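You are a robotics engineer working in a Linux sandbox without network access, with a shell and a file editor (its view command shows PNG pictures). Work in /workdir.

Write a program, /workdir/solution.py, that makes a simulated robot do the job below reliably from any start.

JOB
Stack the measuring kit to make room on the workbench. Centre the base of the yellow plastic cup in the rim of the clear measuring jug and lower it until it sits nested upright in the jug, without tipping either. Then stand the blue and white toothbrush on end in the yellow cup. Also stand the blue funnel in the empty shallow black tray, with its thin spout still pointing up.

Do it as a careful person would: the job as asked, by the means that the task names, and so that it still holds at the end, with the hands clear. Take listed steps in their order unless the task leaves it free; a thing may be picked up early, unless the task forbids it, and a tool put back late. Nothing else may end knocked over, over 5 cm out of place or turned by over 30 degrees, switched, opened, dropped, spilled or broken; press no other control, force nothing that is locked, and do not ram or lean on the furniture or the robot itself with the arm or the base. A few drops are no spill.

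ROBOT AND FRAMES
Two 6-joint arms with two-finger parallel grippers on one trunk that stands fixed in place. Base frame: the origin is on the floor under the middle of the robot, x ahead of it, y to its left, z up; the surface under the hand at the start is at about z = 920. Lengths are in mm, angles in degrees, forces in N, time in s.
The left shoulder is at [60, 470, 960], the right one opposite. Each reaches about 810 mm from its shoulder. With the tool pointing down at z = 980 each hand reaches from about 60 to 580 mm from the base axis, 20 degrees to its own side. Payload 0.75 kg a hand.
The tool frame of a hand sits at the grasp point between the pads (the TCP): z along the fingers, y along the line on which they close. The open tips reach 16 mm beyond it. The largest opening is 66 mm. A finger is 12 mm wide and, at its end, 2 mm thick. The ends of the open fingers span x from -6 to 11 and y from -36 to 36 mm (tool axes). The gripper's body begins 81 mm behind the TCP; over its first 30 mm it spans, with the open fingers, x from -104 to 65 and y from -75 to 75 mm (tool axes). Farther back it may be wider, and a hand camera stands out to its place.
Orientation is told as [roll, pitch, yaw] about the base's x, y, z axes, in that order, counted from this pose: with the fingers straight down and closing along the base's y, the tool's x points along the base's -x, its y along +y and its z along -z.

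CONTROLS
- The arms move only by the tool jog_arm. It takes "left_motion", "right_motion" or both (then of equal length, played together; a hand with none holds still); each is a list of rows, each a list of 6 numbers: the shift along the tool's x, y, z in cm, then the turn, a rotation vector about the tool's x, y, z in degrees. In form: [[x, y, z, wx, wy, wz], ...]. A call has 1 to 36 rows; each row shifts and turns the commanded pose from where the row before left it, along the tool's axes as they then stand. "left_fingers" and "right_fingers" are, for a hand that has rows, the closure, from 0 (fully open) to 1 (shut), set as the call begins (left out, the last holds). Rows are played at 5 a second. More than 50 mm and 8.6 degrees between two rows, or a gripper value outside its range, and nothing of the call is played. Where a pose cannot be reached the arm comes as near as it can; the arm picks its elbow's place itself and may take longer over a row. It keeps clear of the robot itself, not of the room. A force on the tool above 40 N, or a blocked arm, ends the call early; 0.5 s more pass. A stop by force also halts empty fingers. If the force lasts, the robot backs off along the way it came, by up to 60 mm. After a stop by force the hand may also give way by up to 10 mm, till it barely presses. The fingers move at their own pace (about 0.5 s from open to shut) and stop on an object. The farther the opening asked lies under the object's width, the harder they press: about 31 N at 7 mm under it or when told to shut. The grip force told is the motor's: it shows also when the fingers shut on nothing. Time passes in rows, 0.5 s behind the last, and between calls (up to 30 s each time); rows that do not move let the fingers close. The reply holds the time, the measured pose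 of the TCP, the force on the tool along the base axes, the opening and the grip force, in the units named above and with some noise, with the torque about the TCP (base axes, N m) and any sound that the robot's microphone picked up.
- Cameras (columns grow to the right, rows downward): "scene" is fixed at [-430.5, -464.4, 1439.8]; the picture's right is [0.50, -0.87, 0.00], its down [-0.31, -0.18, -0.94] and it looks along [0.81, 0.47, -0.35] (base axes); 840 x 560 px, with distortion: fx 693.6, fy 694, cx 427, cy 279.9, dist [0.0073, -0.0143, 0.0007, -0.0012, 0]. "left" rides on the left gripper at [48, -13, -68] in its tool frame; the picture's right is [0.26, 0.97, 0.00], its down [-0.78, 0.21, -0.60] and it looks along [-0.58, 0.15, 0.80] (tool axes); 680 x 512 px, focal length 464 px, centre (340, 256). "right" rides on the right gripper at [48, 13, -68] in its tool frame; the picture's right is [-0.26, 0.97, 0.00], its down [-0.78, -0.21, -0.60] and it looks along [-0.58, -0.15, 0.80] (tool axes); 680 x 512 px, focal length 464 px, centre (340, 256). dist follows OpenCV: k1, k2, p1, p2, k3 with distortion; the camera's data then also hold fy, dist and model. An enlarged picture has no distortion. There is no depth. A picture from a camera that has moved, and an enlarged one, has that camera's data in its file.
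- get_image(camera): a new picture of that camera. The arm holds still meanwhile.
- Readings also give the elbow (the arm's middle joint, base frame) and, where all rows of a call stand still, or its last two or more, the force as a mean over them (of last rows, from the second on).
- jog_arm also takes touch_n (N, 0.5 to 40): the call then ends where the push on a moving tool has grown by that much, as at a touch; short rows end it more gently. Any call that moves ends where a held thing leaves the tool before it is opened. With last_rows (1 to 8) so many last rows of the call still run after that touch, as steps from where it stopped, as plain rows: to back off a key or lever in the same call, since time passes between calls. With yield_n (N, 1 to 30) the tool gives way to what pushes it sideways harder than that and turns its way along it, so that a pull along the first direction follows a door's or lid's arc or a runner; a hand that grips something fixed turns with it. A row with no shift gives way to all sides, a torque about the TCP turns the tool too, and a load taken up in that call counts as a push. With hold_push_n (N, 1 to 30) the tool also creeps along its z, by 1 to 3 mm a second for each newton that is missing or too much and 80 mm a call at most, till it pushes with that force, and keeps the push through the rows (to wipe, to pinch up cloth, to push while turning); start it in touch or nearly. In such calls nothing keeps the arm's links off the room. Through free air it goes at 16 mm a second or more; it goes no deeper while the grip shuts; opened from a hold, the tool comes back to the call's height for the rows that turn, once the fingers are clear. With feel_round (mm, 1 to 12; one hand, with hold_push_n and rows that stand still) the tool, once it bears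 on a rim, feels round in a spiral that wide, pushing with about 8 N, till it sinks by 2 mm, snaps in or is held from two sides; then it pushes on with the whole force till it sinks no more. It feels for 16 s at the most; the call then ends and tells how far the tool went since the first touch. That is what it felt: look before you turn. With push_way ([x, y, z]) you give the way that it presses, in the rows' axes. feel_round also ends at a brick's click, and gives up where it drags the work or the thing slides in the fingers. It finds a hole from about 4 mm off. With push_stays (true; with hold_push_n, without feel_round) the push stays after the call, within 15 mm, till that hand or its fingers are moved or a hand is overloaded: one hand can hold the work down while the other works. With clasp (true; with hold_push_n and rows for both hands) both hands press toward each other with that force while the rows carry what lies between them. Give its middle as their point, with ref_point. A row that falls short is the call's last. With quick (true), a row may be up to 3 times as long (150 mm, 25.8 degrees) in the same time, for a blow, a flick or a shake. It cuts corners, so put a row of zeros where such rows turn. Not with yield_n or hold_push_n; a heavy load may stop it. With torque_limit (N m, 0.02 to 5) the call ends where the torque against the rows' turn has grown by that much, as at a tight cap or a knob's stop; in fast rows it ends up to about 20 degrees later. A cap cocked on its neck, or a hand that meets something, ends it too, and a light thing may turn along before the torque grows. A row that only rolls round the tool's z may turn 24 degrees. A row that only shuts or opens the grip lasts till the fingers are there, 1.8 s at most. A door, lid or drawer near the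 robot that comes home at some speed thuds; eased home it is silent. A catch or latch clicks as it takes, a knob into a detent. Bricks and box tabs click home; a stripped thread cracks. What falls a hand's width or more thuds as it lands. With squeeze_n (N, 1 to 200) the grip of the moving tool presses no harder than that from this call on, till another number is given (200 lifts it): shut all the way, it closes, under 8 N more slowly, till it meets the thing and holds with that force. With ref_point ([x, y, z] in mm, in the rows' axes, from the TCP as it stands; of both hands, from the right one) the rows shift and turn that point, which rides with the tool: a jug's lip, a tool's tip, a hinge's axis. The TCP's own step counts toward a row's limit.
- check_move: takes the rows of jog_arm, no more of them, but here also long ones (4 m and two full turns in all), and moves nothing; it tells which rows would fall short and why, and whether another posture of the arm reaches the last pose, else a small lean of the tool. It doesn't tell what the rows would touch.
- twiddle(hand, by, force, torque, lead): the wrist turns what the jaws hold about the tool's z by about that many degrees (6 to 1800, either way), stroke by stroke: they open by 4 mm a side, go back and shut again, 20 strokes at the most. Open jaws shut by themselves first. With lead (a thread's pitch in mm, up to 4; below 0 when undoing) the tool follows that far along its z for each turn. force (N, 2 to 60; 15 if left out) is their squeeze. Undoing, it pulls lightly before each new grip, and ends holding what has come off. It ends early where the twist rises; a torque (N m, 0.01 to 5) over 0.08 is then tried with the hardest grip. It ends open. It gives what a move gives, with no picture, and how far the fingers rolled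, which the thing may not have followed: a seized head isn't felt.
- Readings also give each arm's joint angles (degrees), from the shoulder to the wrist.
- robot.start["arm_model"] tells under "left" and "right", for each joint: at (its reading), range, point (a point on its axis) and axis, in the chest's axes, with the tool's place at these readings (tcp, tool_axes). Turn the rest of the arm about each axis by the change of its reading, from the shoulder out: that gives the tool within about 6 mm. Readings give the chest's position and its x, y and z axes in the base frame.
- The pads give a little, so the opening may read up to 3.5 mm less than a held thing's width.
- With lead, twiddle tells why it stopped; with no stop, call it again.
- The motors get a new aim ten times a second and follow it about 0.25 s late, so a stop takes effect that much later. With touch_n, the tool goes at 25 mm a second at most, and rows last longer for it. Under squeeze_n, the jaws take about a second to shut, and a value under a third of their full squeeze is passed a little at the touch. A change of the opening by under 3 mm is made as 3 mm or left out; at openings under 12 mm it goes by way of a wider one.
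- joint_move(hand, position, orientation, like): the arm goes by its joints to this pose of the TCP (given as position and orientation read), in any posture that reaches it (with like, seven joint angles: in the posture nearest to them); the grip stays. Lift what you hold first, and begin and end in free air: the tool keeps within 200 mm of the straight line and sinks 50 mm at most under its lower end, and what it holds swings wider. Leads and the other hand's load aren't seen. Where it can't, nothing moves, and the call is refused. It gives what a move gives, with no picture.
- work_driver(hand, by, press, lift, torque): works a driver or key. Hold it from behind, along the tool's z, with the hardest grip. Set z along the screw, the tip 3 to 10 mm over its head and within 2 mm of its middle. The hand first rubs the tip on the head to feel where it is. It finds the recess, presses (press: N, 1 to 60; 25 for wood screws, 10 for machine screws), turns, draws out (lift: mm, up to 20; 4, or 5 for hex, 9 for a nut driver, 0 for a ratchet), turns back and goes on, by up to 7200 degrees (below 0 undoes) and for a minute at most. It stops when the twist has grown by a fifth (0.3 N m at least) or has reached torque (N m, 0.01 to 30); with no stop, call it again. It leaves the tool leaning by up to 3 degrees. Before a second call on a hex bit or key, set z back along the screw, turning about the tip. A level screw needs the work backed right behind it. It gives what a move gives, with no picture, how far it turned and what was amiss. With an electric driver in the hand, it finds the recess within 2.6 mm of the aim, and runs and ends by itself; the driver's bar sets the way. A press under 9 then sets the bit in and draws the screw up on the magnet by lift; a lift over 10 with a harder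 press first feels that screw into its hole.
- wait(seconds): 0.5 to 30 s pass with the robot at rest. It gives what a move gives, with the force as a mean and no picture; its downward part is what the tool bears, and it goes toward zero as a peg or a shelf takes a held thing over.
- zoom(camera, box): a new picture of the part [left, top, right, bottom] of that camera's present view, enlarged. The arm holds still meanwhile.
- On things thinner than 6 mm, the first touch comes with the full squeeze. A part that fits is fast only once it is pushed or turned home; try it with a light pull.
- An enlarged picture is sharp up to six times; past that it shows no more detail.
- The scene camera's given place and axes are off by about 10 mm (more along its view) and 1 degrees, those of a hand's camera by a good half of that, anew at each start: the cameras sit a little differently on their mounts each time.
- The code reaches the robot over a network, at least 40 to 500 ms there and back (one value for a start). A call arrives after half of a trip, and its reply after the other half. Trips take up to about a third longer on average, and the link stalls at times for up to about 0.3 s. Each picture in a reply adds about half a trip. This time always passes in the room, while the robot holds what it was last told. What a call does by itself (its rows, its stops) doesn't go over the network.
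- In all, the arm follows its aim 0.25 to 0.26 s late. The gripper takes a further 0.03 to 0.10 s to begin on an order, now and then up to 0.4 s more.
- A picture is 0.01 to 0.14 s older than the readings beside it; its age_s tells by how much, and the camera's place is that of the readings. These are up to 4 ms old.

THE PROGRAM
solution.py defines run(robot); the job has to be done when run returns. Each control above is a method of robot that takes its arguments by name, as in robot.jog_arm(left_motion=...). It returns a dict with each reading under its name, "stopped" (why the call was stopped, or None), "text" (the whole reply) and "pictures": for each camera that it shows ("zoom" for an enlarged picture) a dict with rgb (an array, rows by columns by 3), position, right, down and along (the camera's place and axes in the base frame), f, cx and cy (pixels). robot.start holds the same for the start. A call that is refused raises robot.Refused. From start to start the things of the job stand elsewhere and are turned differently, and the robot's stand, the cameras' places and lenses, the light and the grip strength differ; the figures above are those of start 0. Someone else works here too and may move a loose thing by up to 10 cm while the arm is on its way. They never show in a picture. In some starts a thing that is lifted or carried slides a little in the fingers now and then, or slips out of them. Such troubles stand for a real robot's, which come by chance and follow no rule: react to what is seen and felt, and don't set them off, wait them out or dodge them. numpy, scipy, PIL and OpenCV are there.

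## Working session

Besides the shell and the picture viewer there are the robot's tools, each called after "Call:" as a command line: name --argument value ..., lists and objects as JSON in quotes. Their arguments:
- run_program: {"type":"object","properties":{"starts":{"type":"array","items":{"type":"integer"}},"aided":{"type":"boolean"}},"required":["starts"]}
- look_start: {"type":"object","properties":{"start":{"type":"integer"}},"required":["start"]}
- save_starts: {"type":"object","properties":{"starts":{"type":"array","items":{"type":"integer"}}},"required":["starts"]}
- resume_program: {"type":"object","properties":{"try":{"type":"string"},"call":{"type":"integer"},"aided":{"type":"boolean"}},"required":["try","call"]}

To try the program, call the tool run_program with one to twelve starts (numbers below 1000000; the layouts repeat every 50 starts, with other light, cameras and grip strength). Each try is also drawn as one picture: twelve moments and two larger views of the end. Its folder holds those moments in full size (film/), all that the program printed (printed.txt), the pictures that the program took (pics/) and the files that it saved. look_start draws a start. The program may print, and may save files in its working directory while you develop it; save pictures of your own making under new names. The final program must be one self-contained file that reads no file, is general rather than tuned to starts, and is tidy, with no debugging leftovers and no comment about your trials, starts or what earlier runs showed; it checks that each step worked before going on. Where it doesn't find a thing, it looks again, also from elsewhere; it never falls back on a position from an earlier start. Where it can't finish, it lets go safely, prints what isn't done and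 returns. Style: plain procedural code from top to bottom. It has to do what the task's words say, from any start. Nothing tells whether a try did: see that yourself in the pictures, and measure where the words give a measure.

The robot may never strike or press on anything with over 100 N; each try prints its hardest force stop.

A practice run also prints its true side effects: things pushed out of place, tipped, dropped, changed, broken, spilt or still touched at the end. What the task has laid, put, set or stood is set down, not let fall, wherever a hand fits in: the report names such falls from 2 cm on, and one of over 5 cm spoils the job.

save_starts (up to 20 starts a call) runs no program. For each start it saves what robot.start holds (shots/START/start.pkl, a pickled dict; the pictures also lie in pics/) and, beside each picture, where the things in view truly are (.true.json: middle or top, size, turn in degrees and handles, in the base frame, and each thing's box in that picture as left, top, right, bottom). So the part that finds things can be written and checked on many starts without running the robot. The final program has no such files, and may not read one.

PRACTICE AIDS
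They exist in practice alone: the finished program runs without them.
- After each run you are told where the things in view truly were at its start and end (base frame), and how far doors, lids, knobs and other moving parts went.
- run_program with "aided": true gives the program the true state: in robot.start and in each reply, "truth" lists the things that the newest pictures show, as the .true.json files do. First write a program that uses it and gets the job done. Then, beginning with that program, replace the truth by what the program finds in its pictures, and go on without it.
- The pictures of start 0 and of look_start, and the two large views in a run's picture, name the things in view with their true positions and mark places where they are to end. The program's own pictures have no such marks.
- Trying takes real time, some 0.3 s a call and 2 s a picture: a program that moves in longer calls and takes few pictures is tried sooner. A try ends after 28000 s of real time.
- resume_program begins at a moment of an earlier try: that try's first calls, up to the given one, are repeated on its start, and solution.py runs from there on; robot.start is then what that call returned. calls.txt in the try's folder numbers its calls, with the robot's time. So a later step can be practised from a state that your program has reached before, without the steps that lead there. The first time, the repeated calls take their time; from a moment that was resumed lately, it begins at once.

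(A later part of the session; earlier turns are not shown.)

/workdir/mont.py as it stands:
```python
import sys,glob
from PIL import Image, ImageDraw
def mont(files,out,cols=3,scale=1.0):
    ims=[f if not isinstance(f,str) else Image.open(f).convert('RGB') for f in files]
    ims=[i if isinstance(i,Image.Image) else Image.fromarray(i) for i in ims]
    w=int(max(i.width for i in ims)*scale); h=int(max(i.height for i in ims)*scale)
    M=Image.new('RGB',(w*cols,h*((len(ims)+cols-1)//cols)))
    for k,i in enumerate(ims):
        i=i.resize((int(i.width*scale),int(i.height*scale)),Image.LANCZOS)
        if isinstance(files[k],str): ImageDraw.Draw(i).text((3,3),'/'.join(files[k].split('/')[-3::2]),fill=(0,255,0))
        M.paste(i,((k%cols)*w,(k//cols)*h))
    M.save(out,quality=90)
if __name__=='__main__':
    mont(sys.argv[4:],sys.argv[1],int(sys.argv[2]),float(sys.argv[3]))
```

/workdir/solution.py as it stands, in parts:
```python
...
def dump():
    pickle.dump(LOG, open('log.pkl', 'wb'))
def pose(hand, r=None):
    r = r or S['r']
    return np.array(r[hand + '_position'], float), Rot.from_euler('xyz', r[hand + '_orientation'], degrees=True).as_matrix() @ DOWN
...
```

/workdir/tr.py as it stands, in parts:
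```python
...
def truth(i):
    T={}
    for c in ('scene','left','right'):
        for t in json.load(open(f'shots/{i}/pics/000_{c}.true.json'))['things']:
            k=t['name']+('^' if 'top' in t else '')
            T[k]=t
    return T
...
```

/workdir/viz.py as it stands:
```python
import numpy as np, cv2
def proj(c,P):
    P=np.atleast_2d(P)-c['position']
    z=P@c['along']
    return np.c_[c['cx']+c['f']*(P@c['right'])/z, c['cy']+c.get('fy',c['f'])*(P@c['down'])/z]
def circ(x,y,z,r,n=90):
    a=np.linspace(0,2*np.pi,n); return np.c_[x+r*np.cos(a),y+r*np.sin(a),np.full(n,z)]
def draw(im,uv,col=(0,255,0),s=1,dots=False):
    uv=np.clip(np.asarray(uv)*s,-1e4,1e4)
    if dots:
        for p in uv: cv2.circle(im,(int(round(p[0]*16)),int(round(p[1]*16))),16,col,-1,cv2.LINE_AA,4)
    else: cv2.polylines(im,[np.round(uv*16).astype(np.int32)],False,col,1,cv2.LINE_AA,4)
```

```bash
cd /workdir; cat > core.py <<'E'
"""Nest the cup in the jug, stand the toothbrush in the cup and the funnel in the tray.

Lengths are in mm and angles in degrees. Each arm first looks round the bench and calibrates
its joints and its camera from those pictures; all later poses are the calibrated ones.
"""
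import cv2
import numpy as np
from scipy.ndimage import map_coordinates
from scipy.optimize import least_squares
from scipy.spatial.transform import Rotation

BENCH = 920.0
UP = np.array([0.0, 0.0, 1.0])
DOWN = np.diag([-1.0, 1.0, -1.0])
WOOD = np.float32([160, 118, 70])
MAP_CORNER, MAP_SIZE = np.array([200.0, -700.0]), (640, 1400)

# The robot. A pose is (position, axes); TIP is the middle of the fingertips in the tool frame.
JOINT_LOW = np.array([-170.0, -100.0, 24.0, -170.0, 8.0, -172.0])
JOINT_HIGH = np.array([170.0, 67.0, 170.0, 170.0, 123.0, 172.0])
TIP = np.array([4.2, 0.0, 15.5])
TIP_CORNERS = np.array([[9.0, -33, 15.5], [-0.7, -33, 15.8], [9.0, 33, 15.5], [-0.7, 33, 15.8]])
OPENING = 66.0

# Look-round poses: bearing towards the other arm, reach, height, pitch, spin.
SURVEY = [(5, 240, 1215, 0, 0), (28, 260, 1215, 0, 0), (50, 320, 1205, 0, 0),
          (42, 400, 1230, 18, 85), (46, 460, 1260, 36, 165), (28, 400, 1270, 34, 165),
          (8, 340, 1270, 32, 165), (15, 330, 1220, 12, 85)]


# ---------------------------------------------------------------- geometry

def turn(axis, degrees):
    c, s = np.cos(np.radians(degrees)), np.sin(np.radians(degrees))
    return np.array({'x': [[1, 0, 0], [0, c, -s], [0, s, c]],
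                     'y': [[c, 0, s], [0, 1, 0], [-s, 0, c]],
                     'z': [[c, -s, 0], [s, c, 0], [0, 0, 1]]}[axis])


def rotation(vector):
    return Rotation.from_rotvec(vector, degrees=True).as_matrix()


def turn_between(axes_from, axes_to):
    return Rotation.from_matrix(axes_from.T @ axes_to).as_rotvec(degrees=True)


def unit(vector):
    return vector / np.linalg.norm(vector, axis=-1, keepdims=True)


def heading(degrees):
    return turn('z', degrees)[:, 0]


def bearing(vector):
    return np.degrees(np.arctan2(vector[1], vector[0]))


def angle(a, b):
    return np.degrees(np.arccos(np.clip(unit(a) @ unit(b), -1, 1)))


def wrap(degrees, period=360):
    return (degrees + period / 2) % period - period / 2


def on_bench(xy, height=0.0):
    return np.array([xy[0], xy[1], BENCH + height])


def ring(radius, height, count=48):
    a = np.linspace(0, 2 * np.pi, count, endpoint=False)
    return np.c_[radius * np.cos(a), radius * np.sin(a), np.full(count, float(height))]


def attitude(yaw, pitch, spin=0.0, roll=0.0):
    """Tool axes with the fingers pitched from straight down towards the heading yaw."""
    return turn('z', yaw) @ turn('x', roll) @ turn('y', -pitch) @ turn('z', spin) @ DOWN


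def forward(arm, q):
    axes = turn('z', q[0]) @ turn('y', q[1])
    elbow = arm['shoulder'] + axes @ [60, 0, 300]
    axes = axes @ turn('y', q[2])
    wrist = elbow + 300 * axes[:, 2]
    axes = axes @ turn('z', q[3]) @ turn('y', q[4]) @ turn('z', q[5])
    return wrist + 200 * axes[:, 2], axes


def inverse(arm, position, axes):
    """Joint angles for a tool pose, or None where it is out of reach."""
    wrist = position - 200 * axes[:, 2] - arm['shoulder']
    upper, crook = np.hypot(60, 300), np.arctan2(60, 300)
    cosine = (wrist @ wrist - upper ** 2 - 300 ** 2) / (600 * upper)
    if abs(cosine) > 1:
        return None
    bend = np.arccos(cosine)
    lift = (np.arctan2(np.hypot(*wrist[:2]), wrist[2]) - crook
            - np.arctan2(300 * np.sin(bend), upper + 300 * cosine))
    q = np.r_[bearing(wrist), np.degrees([lift, bend + crook])]
    m = (turn('z', q[0]) @ turn('y', q[1] + q[2])).T @ axes
    q = np.r_[q, bearing(m[:, 2]), np.degrees(np.arccos(np.clip(m[2, 2], -1, 1))),
              bearing([-m[2, 0], m[2, 1]])]
    read = q - arm['offset']
    return q if np.all((read > JOINT_LOW) & (read < JOINT_HIGH)) else None


def corrected(arm, q, position, axes):
    """Where a frame on the hand truly is when the joints read q and the frame reads so."""
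    (p0, r0), (p1, r1) = forward(arm, q), forward(arm, q + arm['offset'])
    return p1 + r1 @ r0.T @ (position - p0), r1 @ r0.T @ axes


# ---------------------------------------------------------------- moving

def new_arm(robot, hand):
    side = 1 if hand == 'right' else -1
    shoulder = np.array(robot.start['chest position']) + robot.start['arm_model'][hand]['point'][1]
    arm = dict(robot=robot, hand=hand, side=side, shoulder=shoulder, views=[], offset=np.zeros(6),
               mount=np.zeros(6), way=np.zeros(6), fingers=None,
               lag=np.c_[[0.2 * side, 0.65, 0.25, -0.4 * side, 0.1, 0], [0.2, 1.0, 0.6, 0.5, 0.3, 0.3]],
               doubt=np.tile(np.diag([0.1, 0.05]), (6, 1, 1)))
    take_readings(arm, robot.start)
    arm['command'] = arm['q'].copy()
    return arm


def take_readings(arm, reply):
    hand, side = arm['hand'], arm['side']
    arm['q'] = np.delete(reply[hand + '_joint angles'], 2) * [side, 1, 1, side, 1, side]
    arm['read'] = (np.array(reply[hand + '_position']),
                   Rotation.from_euler('xyz', reply[hand + '_orientation'], degrees=True).as_matrix() @ DOWN)
    arm['gap'] = reply[hand + '_finger_gap']


def tool(arm):
    return corrected(arm, arm['q'], *arm['read'])


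def tip(arm):
    position, axes = tool(arm)
    return position + axes @ TIP


def rows_between(start, end):
    shift, swing = end[0] - start[0], turn_between(start[1], end[1])
    count = int(max(np.linalg.norm(shift) / 48, np.linalg.norm(swing) / 8.4)) + 1
    return [np.r_[(start[1] @ rotation(swing * k / count)).T @ shift / 10 / count, swing / count].tolist()
            for k in range(count)]


def learn_lag(arm, driven, travel):
    """Kalman update of each joint's sag and of its friction band from where it came to rest."""
    for j in range(6):
        arm['doubt'][j] += np.diag([0.01, 0.004]) * (0.3 + travel / 60)
        if driven[j]:
            h = np.array([1.0, -arm['way'][j]])
            gain = arm['doubt'][j] @ h / (h @ arm['doubt'][j] @ h + 0.015)
            arm['lag'][j] += gain * (arm['q'][j] - arm['command'][j] - h @ arm['lag'][j])
            arm['doubt'][j] -= np.outer(gain, h @ arm['doubt'][j])
    arm['lag'][:, 1] = np.clip(arm['lag'][:, 1], 0.05, [0.6, 1.6, 1.2, 0.9, 0.7, 0.6])


def play(arm, path, gap=None, learn=True, **options):
    """Drive through joint angles, aiming past each by the joint's lag. False if stopped."""
    hand, at, rows, commands = arm['hand'], arm['q'].copy(), [], []
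    command, moved, start = arm['command'].copy(), np.zeros(6, bool), tip(arm)
    for q in path:
        step = q - arm['offset'] - at
        active = np.abs(step) > 0.07
        arm['way'][active] = np.sign(step[active])
        at[active] += step[active]
        moved |= active
        aim = np.where(active, at - arm['lag'][:, 0] + arm['way'] * arm['lag'][:, 1], command)
        new = rows_between(forward(arm, command), forward(arm, aim))
        commands += [command + (aim - command) * (k + 1) / len(new) for k in range(len(new))]
        rows, command = rows + new, aim
    if gap is not None:
        options[hand + '_fingers'] = float(np.clip(1 - gap / OPENING, 0, 1))
    for k in range(0, len(rows), 36):
        reply = arm['robot'].jog_arm(**{hand + '_motion': rows[k:k + 36]}, **options)
        take_readings(arm, reply)
        arm['command'] = commands[k:k + 36][-1]
        if reply['stopped']:
            print(f'{hand} arm stopped: {reply["stopped"]}')
            arm['command'] = arm['q'] - arm['lag'][:, 0]
            arm['doubt'] += np.diag([0.5, 0.0])
            return False
    if learn:
        learn_lag(arm, moved, np.linalg.norm(tip(arm) - start))
    return True


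def eased(span):
    """Fractions of a move that takes span rows at full speed, with a soft start and end."""
    count = int(np.ceil(1.5 * span)) + 1
    t = np.arange(1, count + 1) / count
    return t * t * (3 - 2 * t)


def line_path(arm, start, end, speed=30.0):
    """Joint angles along a straight move between two tool poses, or None if out of reach."""
    shift, swing = end[0] - start[0], turn_between(start[1], end[1])
    span = max(np.linalg.norm(shift) / speed, np.linalg.norm(swing) / (speed / 4))
    path = [inverse(arm, start[0] + t * shift, start[1] @ rotation(t * swing)) for t in eased(span)]
    if any(q is None for q in path) or (len(path) > 1 and np.abs(np.diff(path, axis=0)).max() > 25):
        return None
    return path


def joint_path(arm, q0, q1, speed=35.0):
    shift = np.linalg.norm(forward(arm, q1)[0] - forward(arm, q0)[0])
    return [q0 + t * (q1 - q0) for t in eased(max(shift / speed, np.abs(q1 - q0).max() / (speed / 4)))]


def miss(arm, pose):
    return tip(arm) - pose[0] - pose[1] @ TIP


def settle(arm, pose, within=1.0):
    """Correct what friction left of the way to a pose; returns the remaining distance."""
    for _ in range(4):
        if np.linalg.norm(miss(arm, pose)) < within and np.linalg.norm(turn_between(tool(arm)[1], pose[1])) < 1:
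            break
        play(arm, [inverse(arm, *pose)] * 2)
    return np.linalg.norm(miss(arm, pose))


def go(arm, pose, speed=30.0, gap=None, straight=True, **options):
    """Move the tool to a pose, on a line or else by its joints. False if it did not get there."""
    goal = inverse(arm, *pose)
    if goal is None:
        return False
    path = line_path(arm, tool(arm), pose, speed) if straight else None
    return play(arm, path or joint_path(arm, arm['q'] + arm['offset'], goal, speed), gap, **options)


def set_fingers(arm, gap, **options):
    play(arm, [arm['q'] + arm['offset']] * 5, gap, learn=False, **options)


def tip_pose(point, axes):
    return point - axes @ TIP, axes


# ---------------------------------------------------------------- pictures

def balanced(rgb):
    """The picture with its colours scaled so that the bench has the colour WOOD."""
    pixels = cv2.blur(rgb, (3, 3))[::3, ::3].reshape(-1, 3).astype(np.float32) + 2
    red, yellow = np.log(pixels[:, 0] / pixels[:, 1]), np.log(pixels[:, 1] / pixels[:, 2])
    wood = (pixels[:, 0] > 75) & (np.abs(red - 0.31) < 0.11) & (np.abs(yellow - 0.53) < 0.22)
    gain = WOOD / np.median(pixels[wood], axis=0) if wood.mean() > 0.04 else 1.0
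    return (rgb * gain).astype(np.float32)


def place_view(arm, view):
    position, axes = corrected(arm, view['q'], *view['read'])
    view['position'], view['axes'] = position + axes @ arm['mount'][:3], axes @ rotation(arm['mount'][3:])
    view['tool'] = corrected(arm, view['q'], *view['read_tool'])


def look(arm, picture=None):
    picture = picture or arm['robot'].get_image(camera=arm['hand'])['pictures'][arm['hand']]
    lens = np.array([[picture['f'], 0, picture['cx']], [0, picture.get('fy', picture['f']), picture['cy']], [0, 0, 1]])
    rgb = cv2.undistort(picture['rgb'], lens, np.array(picture['dist'])) if 'dist' in picture else picture['rgb']
    axes = Rotation.from_matrix(np.c_[picture['right'], picture['down'], picture['along']]).as_matrix()
    view = dict(rgb=balanced(rgb), lens=lens, q=arm['q'].copy(), read=(np.array(picture['position']), axes),
                read_tool=arm['read'], gap=arm['gap'], arm=arm)
    place_view(arm, view)
    return view


def project(view, points):
    seen = (points - view['position']) @ view['axes'] @ view['lens'].T
    return seen[..., :2] / np.maximum(seen[..., 2:], 1.0)


def rays(view, pixels):
    return np.c_[pixels, np.ones(len(pixels))] @ np.linalg.inv(view['lens']).T @ view['axes'].T


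def unproject(view, pixels, z=BENCH):
    way = rays(view, pixels)
    return view['position'] + way * (z - view['position'][2]) / way[:, 2:]


def plan_matrix(view, z, step):
    """Homography from a plan's pixels (columns along y, rows along x) to the picture's."""
    return view['lens'] @ view['axes'].T @ np.c_[[0, step, 0], [step, 0, 0], np.r_[MAP_CORNER, z] - view['position']]


def plan(view, image, z=BENCH, step=1.0):
    """An image of this view redrawn as a plan of the level z; zero where the view ends."""
    matrix = plan_matrix(view, z, step)
    rows, columns = int(MAP_SIZE[0] / step), int(MAP_SIZE[1] / step)
    depth = matrix[2, 0] * np.arange(columns) + matrix[2, 1] * np.arange(rows)[:, None] + matrix[2, 2]
    flat = cv2.warpPerspective(image.astype(np.float32), matrix, (columns, rows),
                               flags=cv2.INTER_LINEAR | cv2.WARP_INVERSE_MAP)
    return flat * ((depth > 30) & (depth < 700)).astype(np.float32)


def hues(view):
    smooth = cv2.GaussianBlur(view['rgb'], (0, 0), 0.8) + 4
    return np.log(smooth[..., 0] / smooth[..., 1]), np.log(smooth[..., 1] / smooth[..., 2]), smooth.max(axis=2)


def morph(mask, operation, size):
    return cv2.morphologyEx(mask.astype(np.uint8), operation, np.ones((size, size), np.uint8)) > 0


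def wood_mask(view):
    red, yellow, bright = hues(view)
    return (bright > 70) & (np.abs(red - 0.3) < 0.16) & (yellow > 0.2) & (yellow < 0.78)


# ---------------------------------------------------------------- calibration

def grain(view, step):
    """The plan of the wood's fine pattern in a view, and where it is valid."""
    mask = morph(morph(wood_mask(view), cv2.MORPH_CLOSE, 11), cv2.MORPH_ERODE, 7)
    valid = (plan(view, mask, step=step) > 0.99).astype(np.float32)
    grey = plan(view, cv2.GaussianBlur(np.log(view['rgb'].mean(axis=2) + 10), (0, 0), 0.7 * step), step=step)
    fine, coarse = (cv2.GaussianBlur(grey * valid, (0, 0), s) / (cv2.GaussianBlur(valid, (0, 0), s) + 1e-4)
                    for s in (1.0, 5.0))
    return np.clip(fine - coarse, -0.08, 0.08) * valid, valid, plan_matrix(view, BENCH, step)


def match_grain(first, second, reach, half=14):
    """Pixels of the same spots of the bench in two views, or None."""
    shared = morph(first[1] * second[1], cv2.MORPH_ERODE, 13).astype(np.uint8)
    if shared.sum() < 2000:
        return None
    edge, pairs = half + reach, []
    one, two = np.pad(first[0], edge), np.pad(second[0], edge)
    spots = cv2.goodFeaturesToTrack(first[0], 70, 0.01, 10, mask=shared, blockSize=7)
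    for x, y in [] if spots is None else spots[:, 0].astype(int):
        score = cv2.matchTemplate(two[y:y + 2 * edge + 1, x:x + 2 * edge + 1],
                                  one[y + reach:y + edge + half + 1, x + reach:x + edge + half + 1], cv2.TM_CCOEFF_NORMED)
        _, best, _, (i, j) = cv2.minMaxLoc(score)
        if best > 0.62 and 0 < i < 2 * reach and 0 < j < 2 * reach:
            before, after = np.array([score[j, i - 1], score[j - 1, i]]), np.array([score[j, i + 1], score[j + 1, i]])
            peak = np.array([i, j]) + 0.5 * (before - after) / (before + after - 2 * best - 1e-9)
            pairs.append([(x, y), peak - reach + (x, y)])
    if len(pairs) < 9:
        return None
    a, b = np.array(pairs, np.float32).transpose(1, 0, 2).copy()
    agree = cv2.estimateAffine2D(a, b, ransacReprojThreshold=1.8)[1].ravel() > 0
    if agree.sum() < max(8, 0.4 * len(pairs)):
        return None
    return (cv2.perspectiveTransform(a[agree][None], first[2])[0].astype(float),
            cv2.perspectiveTransform(b[agree][None], second[2])[0].astype(float))


def find_fingers(arm):
    """The open fingers, which stay dark in every view, and the four corners of their tips."""
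    stack = np.sort([cv2.GaussianBlur(view['rgb'][..., 0], (0, 0), 0.8) for view in arm['views']], axis=0)
    brightest = stack[-2][:, ::arm['side']]
    count, labels = cv2.connectedComponents(
        morph(brightest < 0.62 * np.median(brightest[:100]), cv2.MORPH_OPEN, 3).astype(np.uint8))
    corners, fingers = [], np.zeros(labels.shape, bool)
    for root, upper, lower in ((labels[280:380, :50], (0.45, -0.9), (1, -0.1)),
                               (labels[200:300, -50:], (-0.7, -0.7), (-1, 0.25))):
        finger = labels == np.bincount(root.ravel(), minlength=count + 1)[1:].argmax() + 1
        fingers |= finger
        points = np.argwhere(finger[:300])[:, ::-1]
        corners += [points[np.argmax(points @ upper)], points[np.argmax(points @ lower)]]
    corners = np.array(corners, float)
    if arm['side'] < 0:
        corners[:, 0] = labels.shape[1] - 1 - corners[:, 0]
    arm['fingers'] = morph(fingers[:, ::arm['side']], cv2.MORPH_DILATE, 7)
    return corners


def softened(errors):
    return errors / (1 + errors ** 2 / 2) ** 0.25


def calibrate(arm):
    """Fit joint offsets and the camera's mounting; returns the typical error left, in pixels."""
    views, corners = arm['views'], find_fingers(arm)
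    spread = np.array([0.3, 0.3, 2.5, 2.5, 3.0, 4, 4, 4, 0.7, 0.7, 0.7])

    def errors(x, matches):
        arm['offset'], arm['mount'] = np.r_[0, x[:5] * spread[:5]], x[5:] * spread[5:]
        for view in views:
            place_view(arm, view)
        tips = np.mean([project(view, view['tool'][0] + (TIP_CORNERS * [1, arm['side'], 1]) @ view['tool'][1].T)
                        for view in views], axis=0)
        spots = [(project(views[j], unproject(views[i], a)) - b).ravel() for i, j, a, b in matches]
        return np.r_[x, softened((tips - corners).ravel() / 1.5), softened(np.concatenate([[]] + spots))]

    x, left = np.zeros(len(spread)), np.inf
    for step, reach in ((1.6, 36), (1.0, 10)):
        grains = [grain(view, step) for view in views]
        matches = [(i, j, *found) for i in range(len(views)) for j in range(i)
                   if (found := match_grain(grains[i], grains[j], reach))]
        x = least_squares(errors, x, args=(matches,), max_nfev=25).x
        rest = errors(x, matches)[len(x) + corners.size:]
        left = np.median(np.abs(rest)) if len(matches) >= 6 else np.inf
    return left


def station(arm, towards, reach, z, pitch, spin):
    yaw = arm['side'] * towards
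    return np.r_[(arm['shoulder'] + reach * heading(yaw))[:2], z], attitude(yaw, pitch, arm['side'] * spin)


def survey(arm, stations):
    for place in stations:
        go(arm, station(arm, *place), speed=40, gap=OPENING, straight=False)
        arm['views'].append(look(arm))
E
cat > dev.py <<'E'


# ---- development wrapper
import pickle, time, traceback
_run = run
LOG = []
class _Rec:
    def __init__(s, robot):
        s._r = robot; s.start = robot.start; s.Refused = robot.Refused; s.truth = {}; s._t(robot.start); LOG.append(('start', None, robot.start))
    def _t(s, r):
        for t in r.get('truth') or []: s.truth[t['name'] + ('^' if 'top' in t else '')] = t
    def __getattr__(s, n):
        def f(**k):
            r = getattr(s._r, n)(**k); LOG.append((n, k, r)); s._t(r); return r
        return f
def run(robot):
    np.set_printoptions(suppress=True, linewidth=200, precision=1)
    try: _run(_Rec(robot))
    finally:
        for n, k, r in LOG[1:]:
            for p in r.get('pictures', {}).values(): p['rgb'] = cv2.imencode('.png', p['rgb'])[1]
        pickle.dump(LOG, open('log.pkl', 'wb'))
E
cat > exp1.py <<'E'


def cupt(robot, arm, tag):
    v = look(arm); t = robot.truth['plastic cup']; p, R = tool(arm)
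    print(tag, 'tip', tip(arm), 'gap', arm['gap'], 'cup', t['centre'], t['tilt'], 'in tool', R.T @ (t['centre'] - p), 'jug', robot.truth['jug^']['top'] if 'jug^' in robot.truth else '')

def run(robot):
    arm = new_arm(robot, 'right')
    arm['views'].append(look(arm, robot.start['pictures']['right']))
    survey(arm, SURVEY)
    t0 = time.time(); print('cal', calibrate(arm), arm['offset'], arm['mount'], time.time() - t0)
    cup = np.array(robot.truth['plastic cup']['centre'])
    yaw, pitch = 60, 5
    R = attitude(yaw, pitch)
    g = on_bench(cup, 100 - 15) + 35 * heading(yaw + 90)
    go(arm, tip_pose(g + 90 * UP - 40 * heading(yaw), R), straight=False); cupt(robot, arm, 'hover')
    cup = np.array(robot.truth['plastic cup']['centre'])
    g = on_bench(cup, 100 - 15) + 35 * heading(yaw + 90)
    P = tip_pose(g + 35 * UP, R)
    go(arm, P, gap=36); print(miss(arm, P), settle(arm, P), miss(arm, P)); cupt(robot, arm, 'above')
    P = tip_pose(g, R)
    go(arm, P, speed=10); print(miss(arm, P), settle(arm, P), miss(arm, P)); cupt(robot, arm, 'down')
    set_fingers(arm, 0); cupt(robot, arm, 'shut')
    P = tip_pose(g + 40 * UP, R)
    go(arm, P, speed=10); print(miss(arm, P)); cupt(robot, arm, 'lift')
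    for roll in (10, -10):
        P = tip_pose(g + 40 * UP, attitude(yaw, pitch, 0, roll))
        go(arm, P, speed=10); print(miss(arm, P)); cupt(robot, arm, 'roll %d' % roll)
    P = tip_pose(g + 40 * UP, attitude(yaw, pitch + 20))
    go(arm, P, speed=10); print(miss(arm, P)); cupt(robot, arm, 'pitch')
    go(arm, tip_pose(g + 40 * UP, R), speed=10); cupt(robot, arm, 'back')
    P = tip_pose(g - 2 * UP, R)
    go(arm, P, speed=8, learn=False); print(miss(arm, P)); cupt(robot, arm, 'set')
    set_fingers(arm, 12); cupt(robot, arm, 'open')
    go(arm, tip_pose(g + 60 * UP, R), speed=10); cupt(robot, arm, 'away')
    print(arm['lag'].T)
E
cat core.py exp1.py dev.py > solution.py; python3 - <<'E'
import pickle
exec(open('core.py').read())
class R: start=pickle.load(open('shots/0/start.pkl','rb'))
for h in ('right','left'):
    a=new_arm(R,h); print(a['q'],inverse(a,*tool(a)))
    for s in SURVEY: print(s,station(a,*s)[0].round(), inverse(a,*station(a,*s)).round())
E
```

```text
[  0.  -19.2  90.7  -0.2 109.   -0.3] [-1.06109703e-02 -1.92608722e+01  9.07406183e+01 -1.07718019e-01
  1.09019852e+02 -2.45708164e-01]
(5, 240, 1215, 0, 0) [ 299. -449. 1215.] [  5. -15.  75.   0. 120.  -0.]
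(28, 260, 1215, 0, 0) [ 290. -348. 1215.] [ 28. -11.  72.   0. 120.   0.]
(50, 320, 1205, 0, 0) [ 266. -225. 1205.] [ 50.  -1.  62.   0. 119.  -0.]
(42, 400, 1230, 18, 85) [ 357. -202. 1230.] [ 42.   6.  50.  -0. 106. -85.]
(46, 460, 1260, 36, 165) [ 380. -139. 1260.] [  46.    7.   48.   -0.   89. -165.]
(28, 400, 1270, 34, 165) [ 413. -282. 1270.] [  28.   -3.   58.   -0.   91. -165.]
(8, 340, 1270, 32, 165) [ 397. -423. 1270.] [   8.  -13.   68.    0.   93. -165.]
(15, 330, 1220, 12, 85) [ 379. -385. 1220.] [ 15.  -6.  66.  -0. 108. -85.]
[ -0.  -19.3  90.8  -0.  108.9  -0.2] [-4.62943169e-02 -1.93655525e+01  9.07887172e+01 -1.81826170e-03
  1.08976832e+02 -2.46879588e-01]
(5, 240, 1215, 0, 0) [ 299.  449. 1215.] [ -5. -15.  75.   0. 120.   0.]
(28, 260, 1215, 0, 0) [ 290.  348. 1215.] [-28. -11.  72.   0. 120.  -0.]
(50, 320, 1205, 0, 0) [ 266.  225. 1205.] [-50.  -1.  62.   0. 119.   0.]
(42, 400, 1230, 18, 85) [ 357.  202. 1230.] [-42.   6.  50.   0. 106.  85.]
(46, 460, 1260, 36, 165) [ 380.  139. 1260.] [-46.   7.  48.   0.  89. 165.]
(28, 400, 1270, 34, 165) [ 413.  282. 1270.] [-28.  -3.  58.   0.  91. 165.]
(8, 340, 1270, 32, 165) [ 397.  423. 1270.] [ -8. -13.  68.  -0.  93. 165.]
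(15, 330, 1220, 12, 85) [ 379.  384. 1220.] [-15.  -6.  66.   0. 108.  85.]
```

Call:
run_program --starts '[0]' --aided true

```text
start 0: the program ran to its end; ended at 63 s after 45 calls; force stops 0; side effects: none; picture: runs/007_start0/film.png
truly, at the start (base frame, mm): plastic cup middle [450.0, -270.0, 970.0], turned -90.0 degrees; jug top [411.0, -86.0, 924.0], turned 126.0 degrees; cleaning toothbrush middle [332.0, -357.0, 928.0], turned 171.0 degrees; beaker top [450.0, -270.0, 924.0], turned -90.0 degrees; funnel middle [376.0, 361.0, 982.0], turned 55.0 degrees; draining tray top [404.0, 136.0, 922.0], turned 88.0 degrees; hex key middle [350.0, -490.0, 922.0], turned -10.0 degrees; usb stick middle [490.0, -510.0, 924.0], turned -30.0 degrees; wet cube middle [570.0, -480.0, 939.0], turned -70.0 degrees; wet pawn middle [570.0, -400.0, 949.0], turned -90.0 degrees; smudged paper towel middle [374.0, -736.0, 922.0], its own corners [[278.0, -563.0, 923.0], [208.0, -832.0, 896.0], [470.0, -909.0, 923.0], [547.0, -640.0, 923.0]], 100% lying open; drip tray middle [630.0, -440.0, 929.0], turned -90.0 degrees; washer start key middle [619.0, -275.0, 966.0], slid to -0.0 (shut 0.0, open 2.0); silicone mat middle [418.0, -797.0, 921.0], its own corners [[270.0, -557.0, 921.0], [254.0, -1026.0, 921.0], [566.0, -1037.0, 921.0], [582.0, -568.0, 921.0]], 100% lying open; draining tray middle [404.0, 136.0, 929.0], turned 88.0 degrees; curing box door middle [624.0, 203.0, 1113.0], turned to 0.0 degrees (shut 0.0, open 110.0)
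truly, at the end (base frame, mm): plastic cup middle [455.0, -272.0, 970.0], turned -92.0 degrees; jug top [411.0, -86.0, 924.0], turned 126.0 degrees; cleaning toothbrush middle [332.0, -357.0, 928.0], turned 171.0 degrees; beaker top [455.0, -272.0, 924.0], turned -92.0 degrees; funnel middle [376.0, 361.0, 982.0], turned 55.0 degrees; draining tray top [404.0, 136.0, 922.0], turned 88.0 degrees; measuring jug middle [402.0, -74.0, 992.0], turned 126.0 degrees; washer timer dial middle [608.0, -205.0, 966.0], turned to 0.0 degrees (shut 0.0, open 180.0); washer start key middle [619.0, -275.0, 966.0], slid to -0.0 (shut 0.0, open 2.0); wet pawn middle [570.0, -400.0, 949.0], turned -90.0 degrees; wet cube middle [570.0, -480.0, 939.0], turned -70.0 degrees; hex key middle [350.0, -490.0, 922.0], turned -10.0 degrees; usb stick middle [490.0, -510.0, 924.0], turned -30.0 degrees; drip tray middle [630.0, -440.0, 929.0], turned -90.0 degrees; wet bracket middle [670.0, -400.0, 946.0], turned -50.0 degrees; washed rook middle [560.0, 10.0, 949.0], turned -90.0 degrees
truly, parts that move: washer start key slides from 0 (shut) to 2 (open) mm: -0 at the start, -0 to -0 on the way, -0 at the end; curing box door turns from 0 (shut) to 110 (open) degrees: 0 at the start, 0 to 0 on the way, 0 at the end; washer timer dial turns from 0 (shut) to 180 (open) degrees: 0 at the start, 0 to 0 on the way, 0 at the end
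cal 0.2054746006734674 [ 0.  -0.4  0.5  1.6  1.2  3.4] [-3.1  1.  -3.6  0.1 -0.2  0.3] 2.6845123767852783
hover tip [ 398.2 -288.3 1096.6] gap 66.1 cup [450.0, -270.0, 970.0] 0 in tool [-26.1 -35.4 145.4] jug [411.0, -86.0, 924.0]
[-0.2 -1.1 -0.7] 0.31904105402767496 [-0.2 -0.1 -0.2]
above tip [ 419.5 -252.6 1039.8] gap 36.1 cup [450.0, -270.0, 970.0] 0 in tool [  9.9 -35.2  85. ] jug [411.0, -86.0, 924.0]
[-0.9  1.2  0.1] 0.34099095032810045 [-0.   0.3 -0.2]
down tip [ 419.6 -252.2 1004.8] gap 36.1 cup [450.0, -270.0, 970.0] 0 in tool [  7.3 -35.2  50.2] jug [411.0, -86.0, 924.0]
shut tip [ 419.8 -253.  1005.8] gap 3.1 cup [456.0, -275.0, 971.0] 1 in tool [  8.2 -42.2  50.3] jug [411.0, -86.0, 924.0]
[ 0.4 -1.  -0.6]
lift tip [ 420.1 -253.5 1044.4] gap 2.8 cup [455.0, -274.0, 1008.0] 4 in tool [  7.5 -40.4  51.9] jug [411.0, -86.0, 924.0]
[ 1.6 -1.3 -0.8]
roll 10 tip [ 421.3 -253.8 1044.2] gap 2.8 cup [450.0, -271.0, 1003.0] 14 in tool [  7.7 -40.1  50.1] jug [411.0, -86.0, 924.0]
[ 0.8  0.4 -1.4]
roll -10 tip [ 420.4 -252.1 1043.6] gap 2.8 cup [460.0, -276.0, 1012.0] 5 in tool [  8.2 -40.3  54.1] jug [411.0, -86.0, 924.0]
[ 1.4 -0.8  0. ]
pitch tip [ 421.1 -253.3 1045. ] gap 2.8 cup [462.0, -263.0, 1010.0] 21 in tool [  8.  -40.1  52.6] jug [411.0, -86.0, 924.0]
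back tip [ 419.5 -252.6 1046.7] gap 2.8 cup [454.0, -273.0, 1010.0] 4 in tool [  7.8 -40.   52.1] jug [411.0, -86.0, 924.0]
[-0.6  2.9  1.8]
set tip [ 419.1 -249.6 1004.8] gap 3.1 cup [455.0, -272.0, 970.0] 1 in tool [  9.2 -42.3  49.9] jug [411.0, -86.0, 924.0]
open tip [ 418.1 -250.8 1001.2] gap 12.3 cup [455.0, -272.0, 970.0] 0 in tool [  7.1 -42.7  46.4] jug [411.0, -86.0, 924.0]
away tip [ 420.1 -252.1 1066.1] gap 12.3 cup [455.0, -272.0, 970.0] 0 in tool [ 12.2 -40.3 111.2] jug [411.0, -86.0, 924.0]
[[ 0.2  1.  -0.4 -0.4  0.3  0.3]
 [ 0.1  0.9  0.4  0.2  0.2  0.2]]
```

```bash
cd /workdir; cat > rp.py <<'E'
"""offline: rebuild calibrated views from a run's log"""
import pickle,sys,os
exec(open('/workdir/core.py').read())
if os.path.exists('/workdir/see.py'): exec(open('/workdir/see.py').read())
from viz import draw
from mont import mont
np.set_printoptions(suppress=True,linewidth=200,precision=1)
def load(run,ncal=9,cache=True):
    L=pickle.load(open(f'/workdir/runs/{run}/log.pkl','rb'))
    class R: start=L[0][2]
    arms={h:new_arm(R,h) for h in ('right','left')}; V={'right':[],'left':[]}; T={}
    for k,(n,a,r) in enumerate(L):
        for t in r.get('truth') or []: T[t['name']+('^' if 'top' in t else '')]=t
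        for h,arm in arms.items():
            if h+'_position' in r: take_readings(arm,r)
            if h in r.get('pictures',{}):
                p=r['pictures'][h]
                if p['rgb'].ndim<3: p['rgb']=cv2.imdecode(p['rgb'],1)
                v=look(arm,p); v['truth']=dict(T); v['call']=k; v['both']={g:(b['q'].copy(),b['read'],b['gap']) for g,b in arms.items()}; V[h].append(v)
    f=f'/workdir/runs/{run}/cal.pkl'; C=pickle.load(open(f,'rb')) if cache and os.path.exists(f) else {}
    for h,arm in arms.items():
        if len(V[h])>=ncal:
            arm['views']=V[h][:ncal]
            if h in C: find_fingers(arm); arm['offset'],arm['mount'],arm['left']=C[h]
            else: arm['left']=calibrate(arm); C[h]=(arm['offset'],arm['mount'],arm['left'])
            for v in V[h]: place_view(arm,v)
    pickle.dump(C,open(f,'wb'))
    return arms,V
def u8(v): return np.clip(v['rgb'],0,255).astype(np.uint8)
def loop(P): return np.r_[P,P[:1]]
E
cat > t.py <<'E'
from rp import *
arms,V=load('007_start0'); ims=[]
for k in (5,9,10,11,12,13):
    v=V['right'][k]; im=u8(v); c=np.array(v['truth']['plastic cup']['centre'])
    if k<13:
        draw(im,project(v,loop(ring(36.5,50))+c)); draw(im,project(v,loop(ring(28,-50))+c))
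    j=np.array([411,-86,920.]); draw(im,project(v,loop(ring(60,145))+j)); draw(im,project(v,loop(ring(50,0))+j))
    ims.append(im)
mont(ims,'v/a.jpg',3,.8)
E
python3 t.py
```

```text
(no output)
```

View /workdir/v/a.jpg

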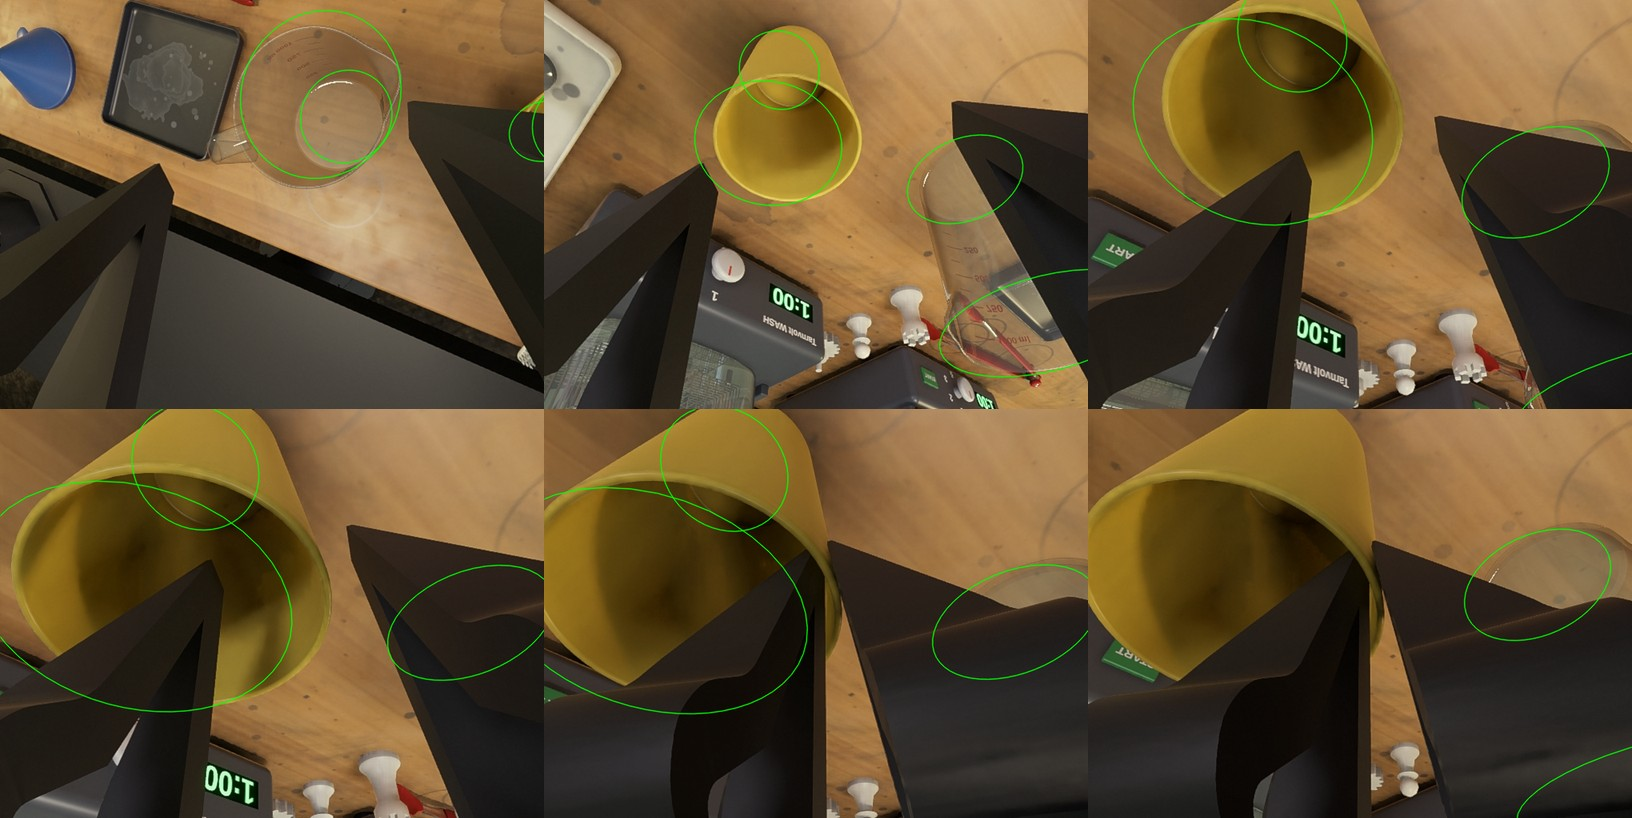

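```bash
cd /workdir; cat >> core.py <<'E'


def overhead(arm, xy, z):
    """Look straight down on a place from about the height z, the fingers out of the way."""
    away = xy[:2] - arm['shoulder'][:2]
    for back in range(0, 200, 20):
        pitch = 34 + back / 5
        place = (arm['side'] * bearing(away), np.linalg.norm(away) - 35 - back, z, pitch, 165)
        if go(arm, station(arm, *place), speed=40, gap=OPENING, straight=False):
            break
    return look(arm)


def watch(arm, xy):
    """Stand off to this arm's side of a place and face it, to watch the other hand there."""
    away = xy[:2] - arm['shoulder'][:2]
    for back in range(250, 450, 20):
        place = (arm['side'] * bearing(away), np.linalg.norm(away) - back, 1170, 32, 0)
        if go(arm, station(arm, *place), speed=40, gap=OPENING, straight=False):
            break
E
cat > exp2.py <<'E'


def run(robot):
    right, left = new_arm(robot, 'right'), new_arm(robot, 'left')
    for arm in (right, left):
        arm['views'].append(look(arm, robot.start['pictures'][arm['hand']]))
        survey(arm, SURVEY)
    at = lambda n: np.array(robot.truth[n].get('centre', robot.truth[n].get('top')))
    overhead(left, at('funnel'), 1200); overhead(left, at('draining tray'), 1180)
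    watch(left, at('jug^')); look(left)
    overhead(right, at('cleaning toothbrush'), 1150); overhead(right, at('plastic cup'), 1180); overhead(right, at('jug^'), 1210)
    look(left)
E
cat core.py exp2.py dev.py > solution.py
```

```text
(no output)
```

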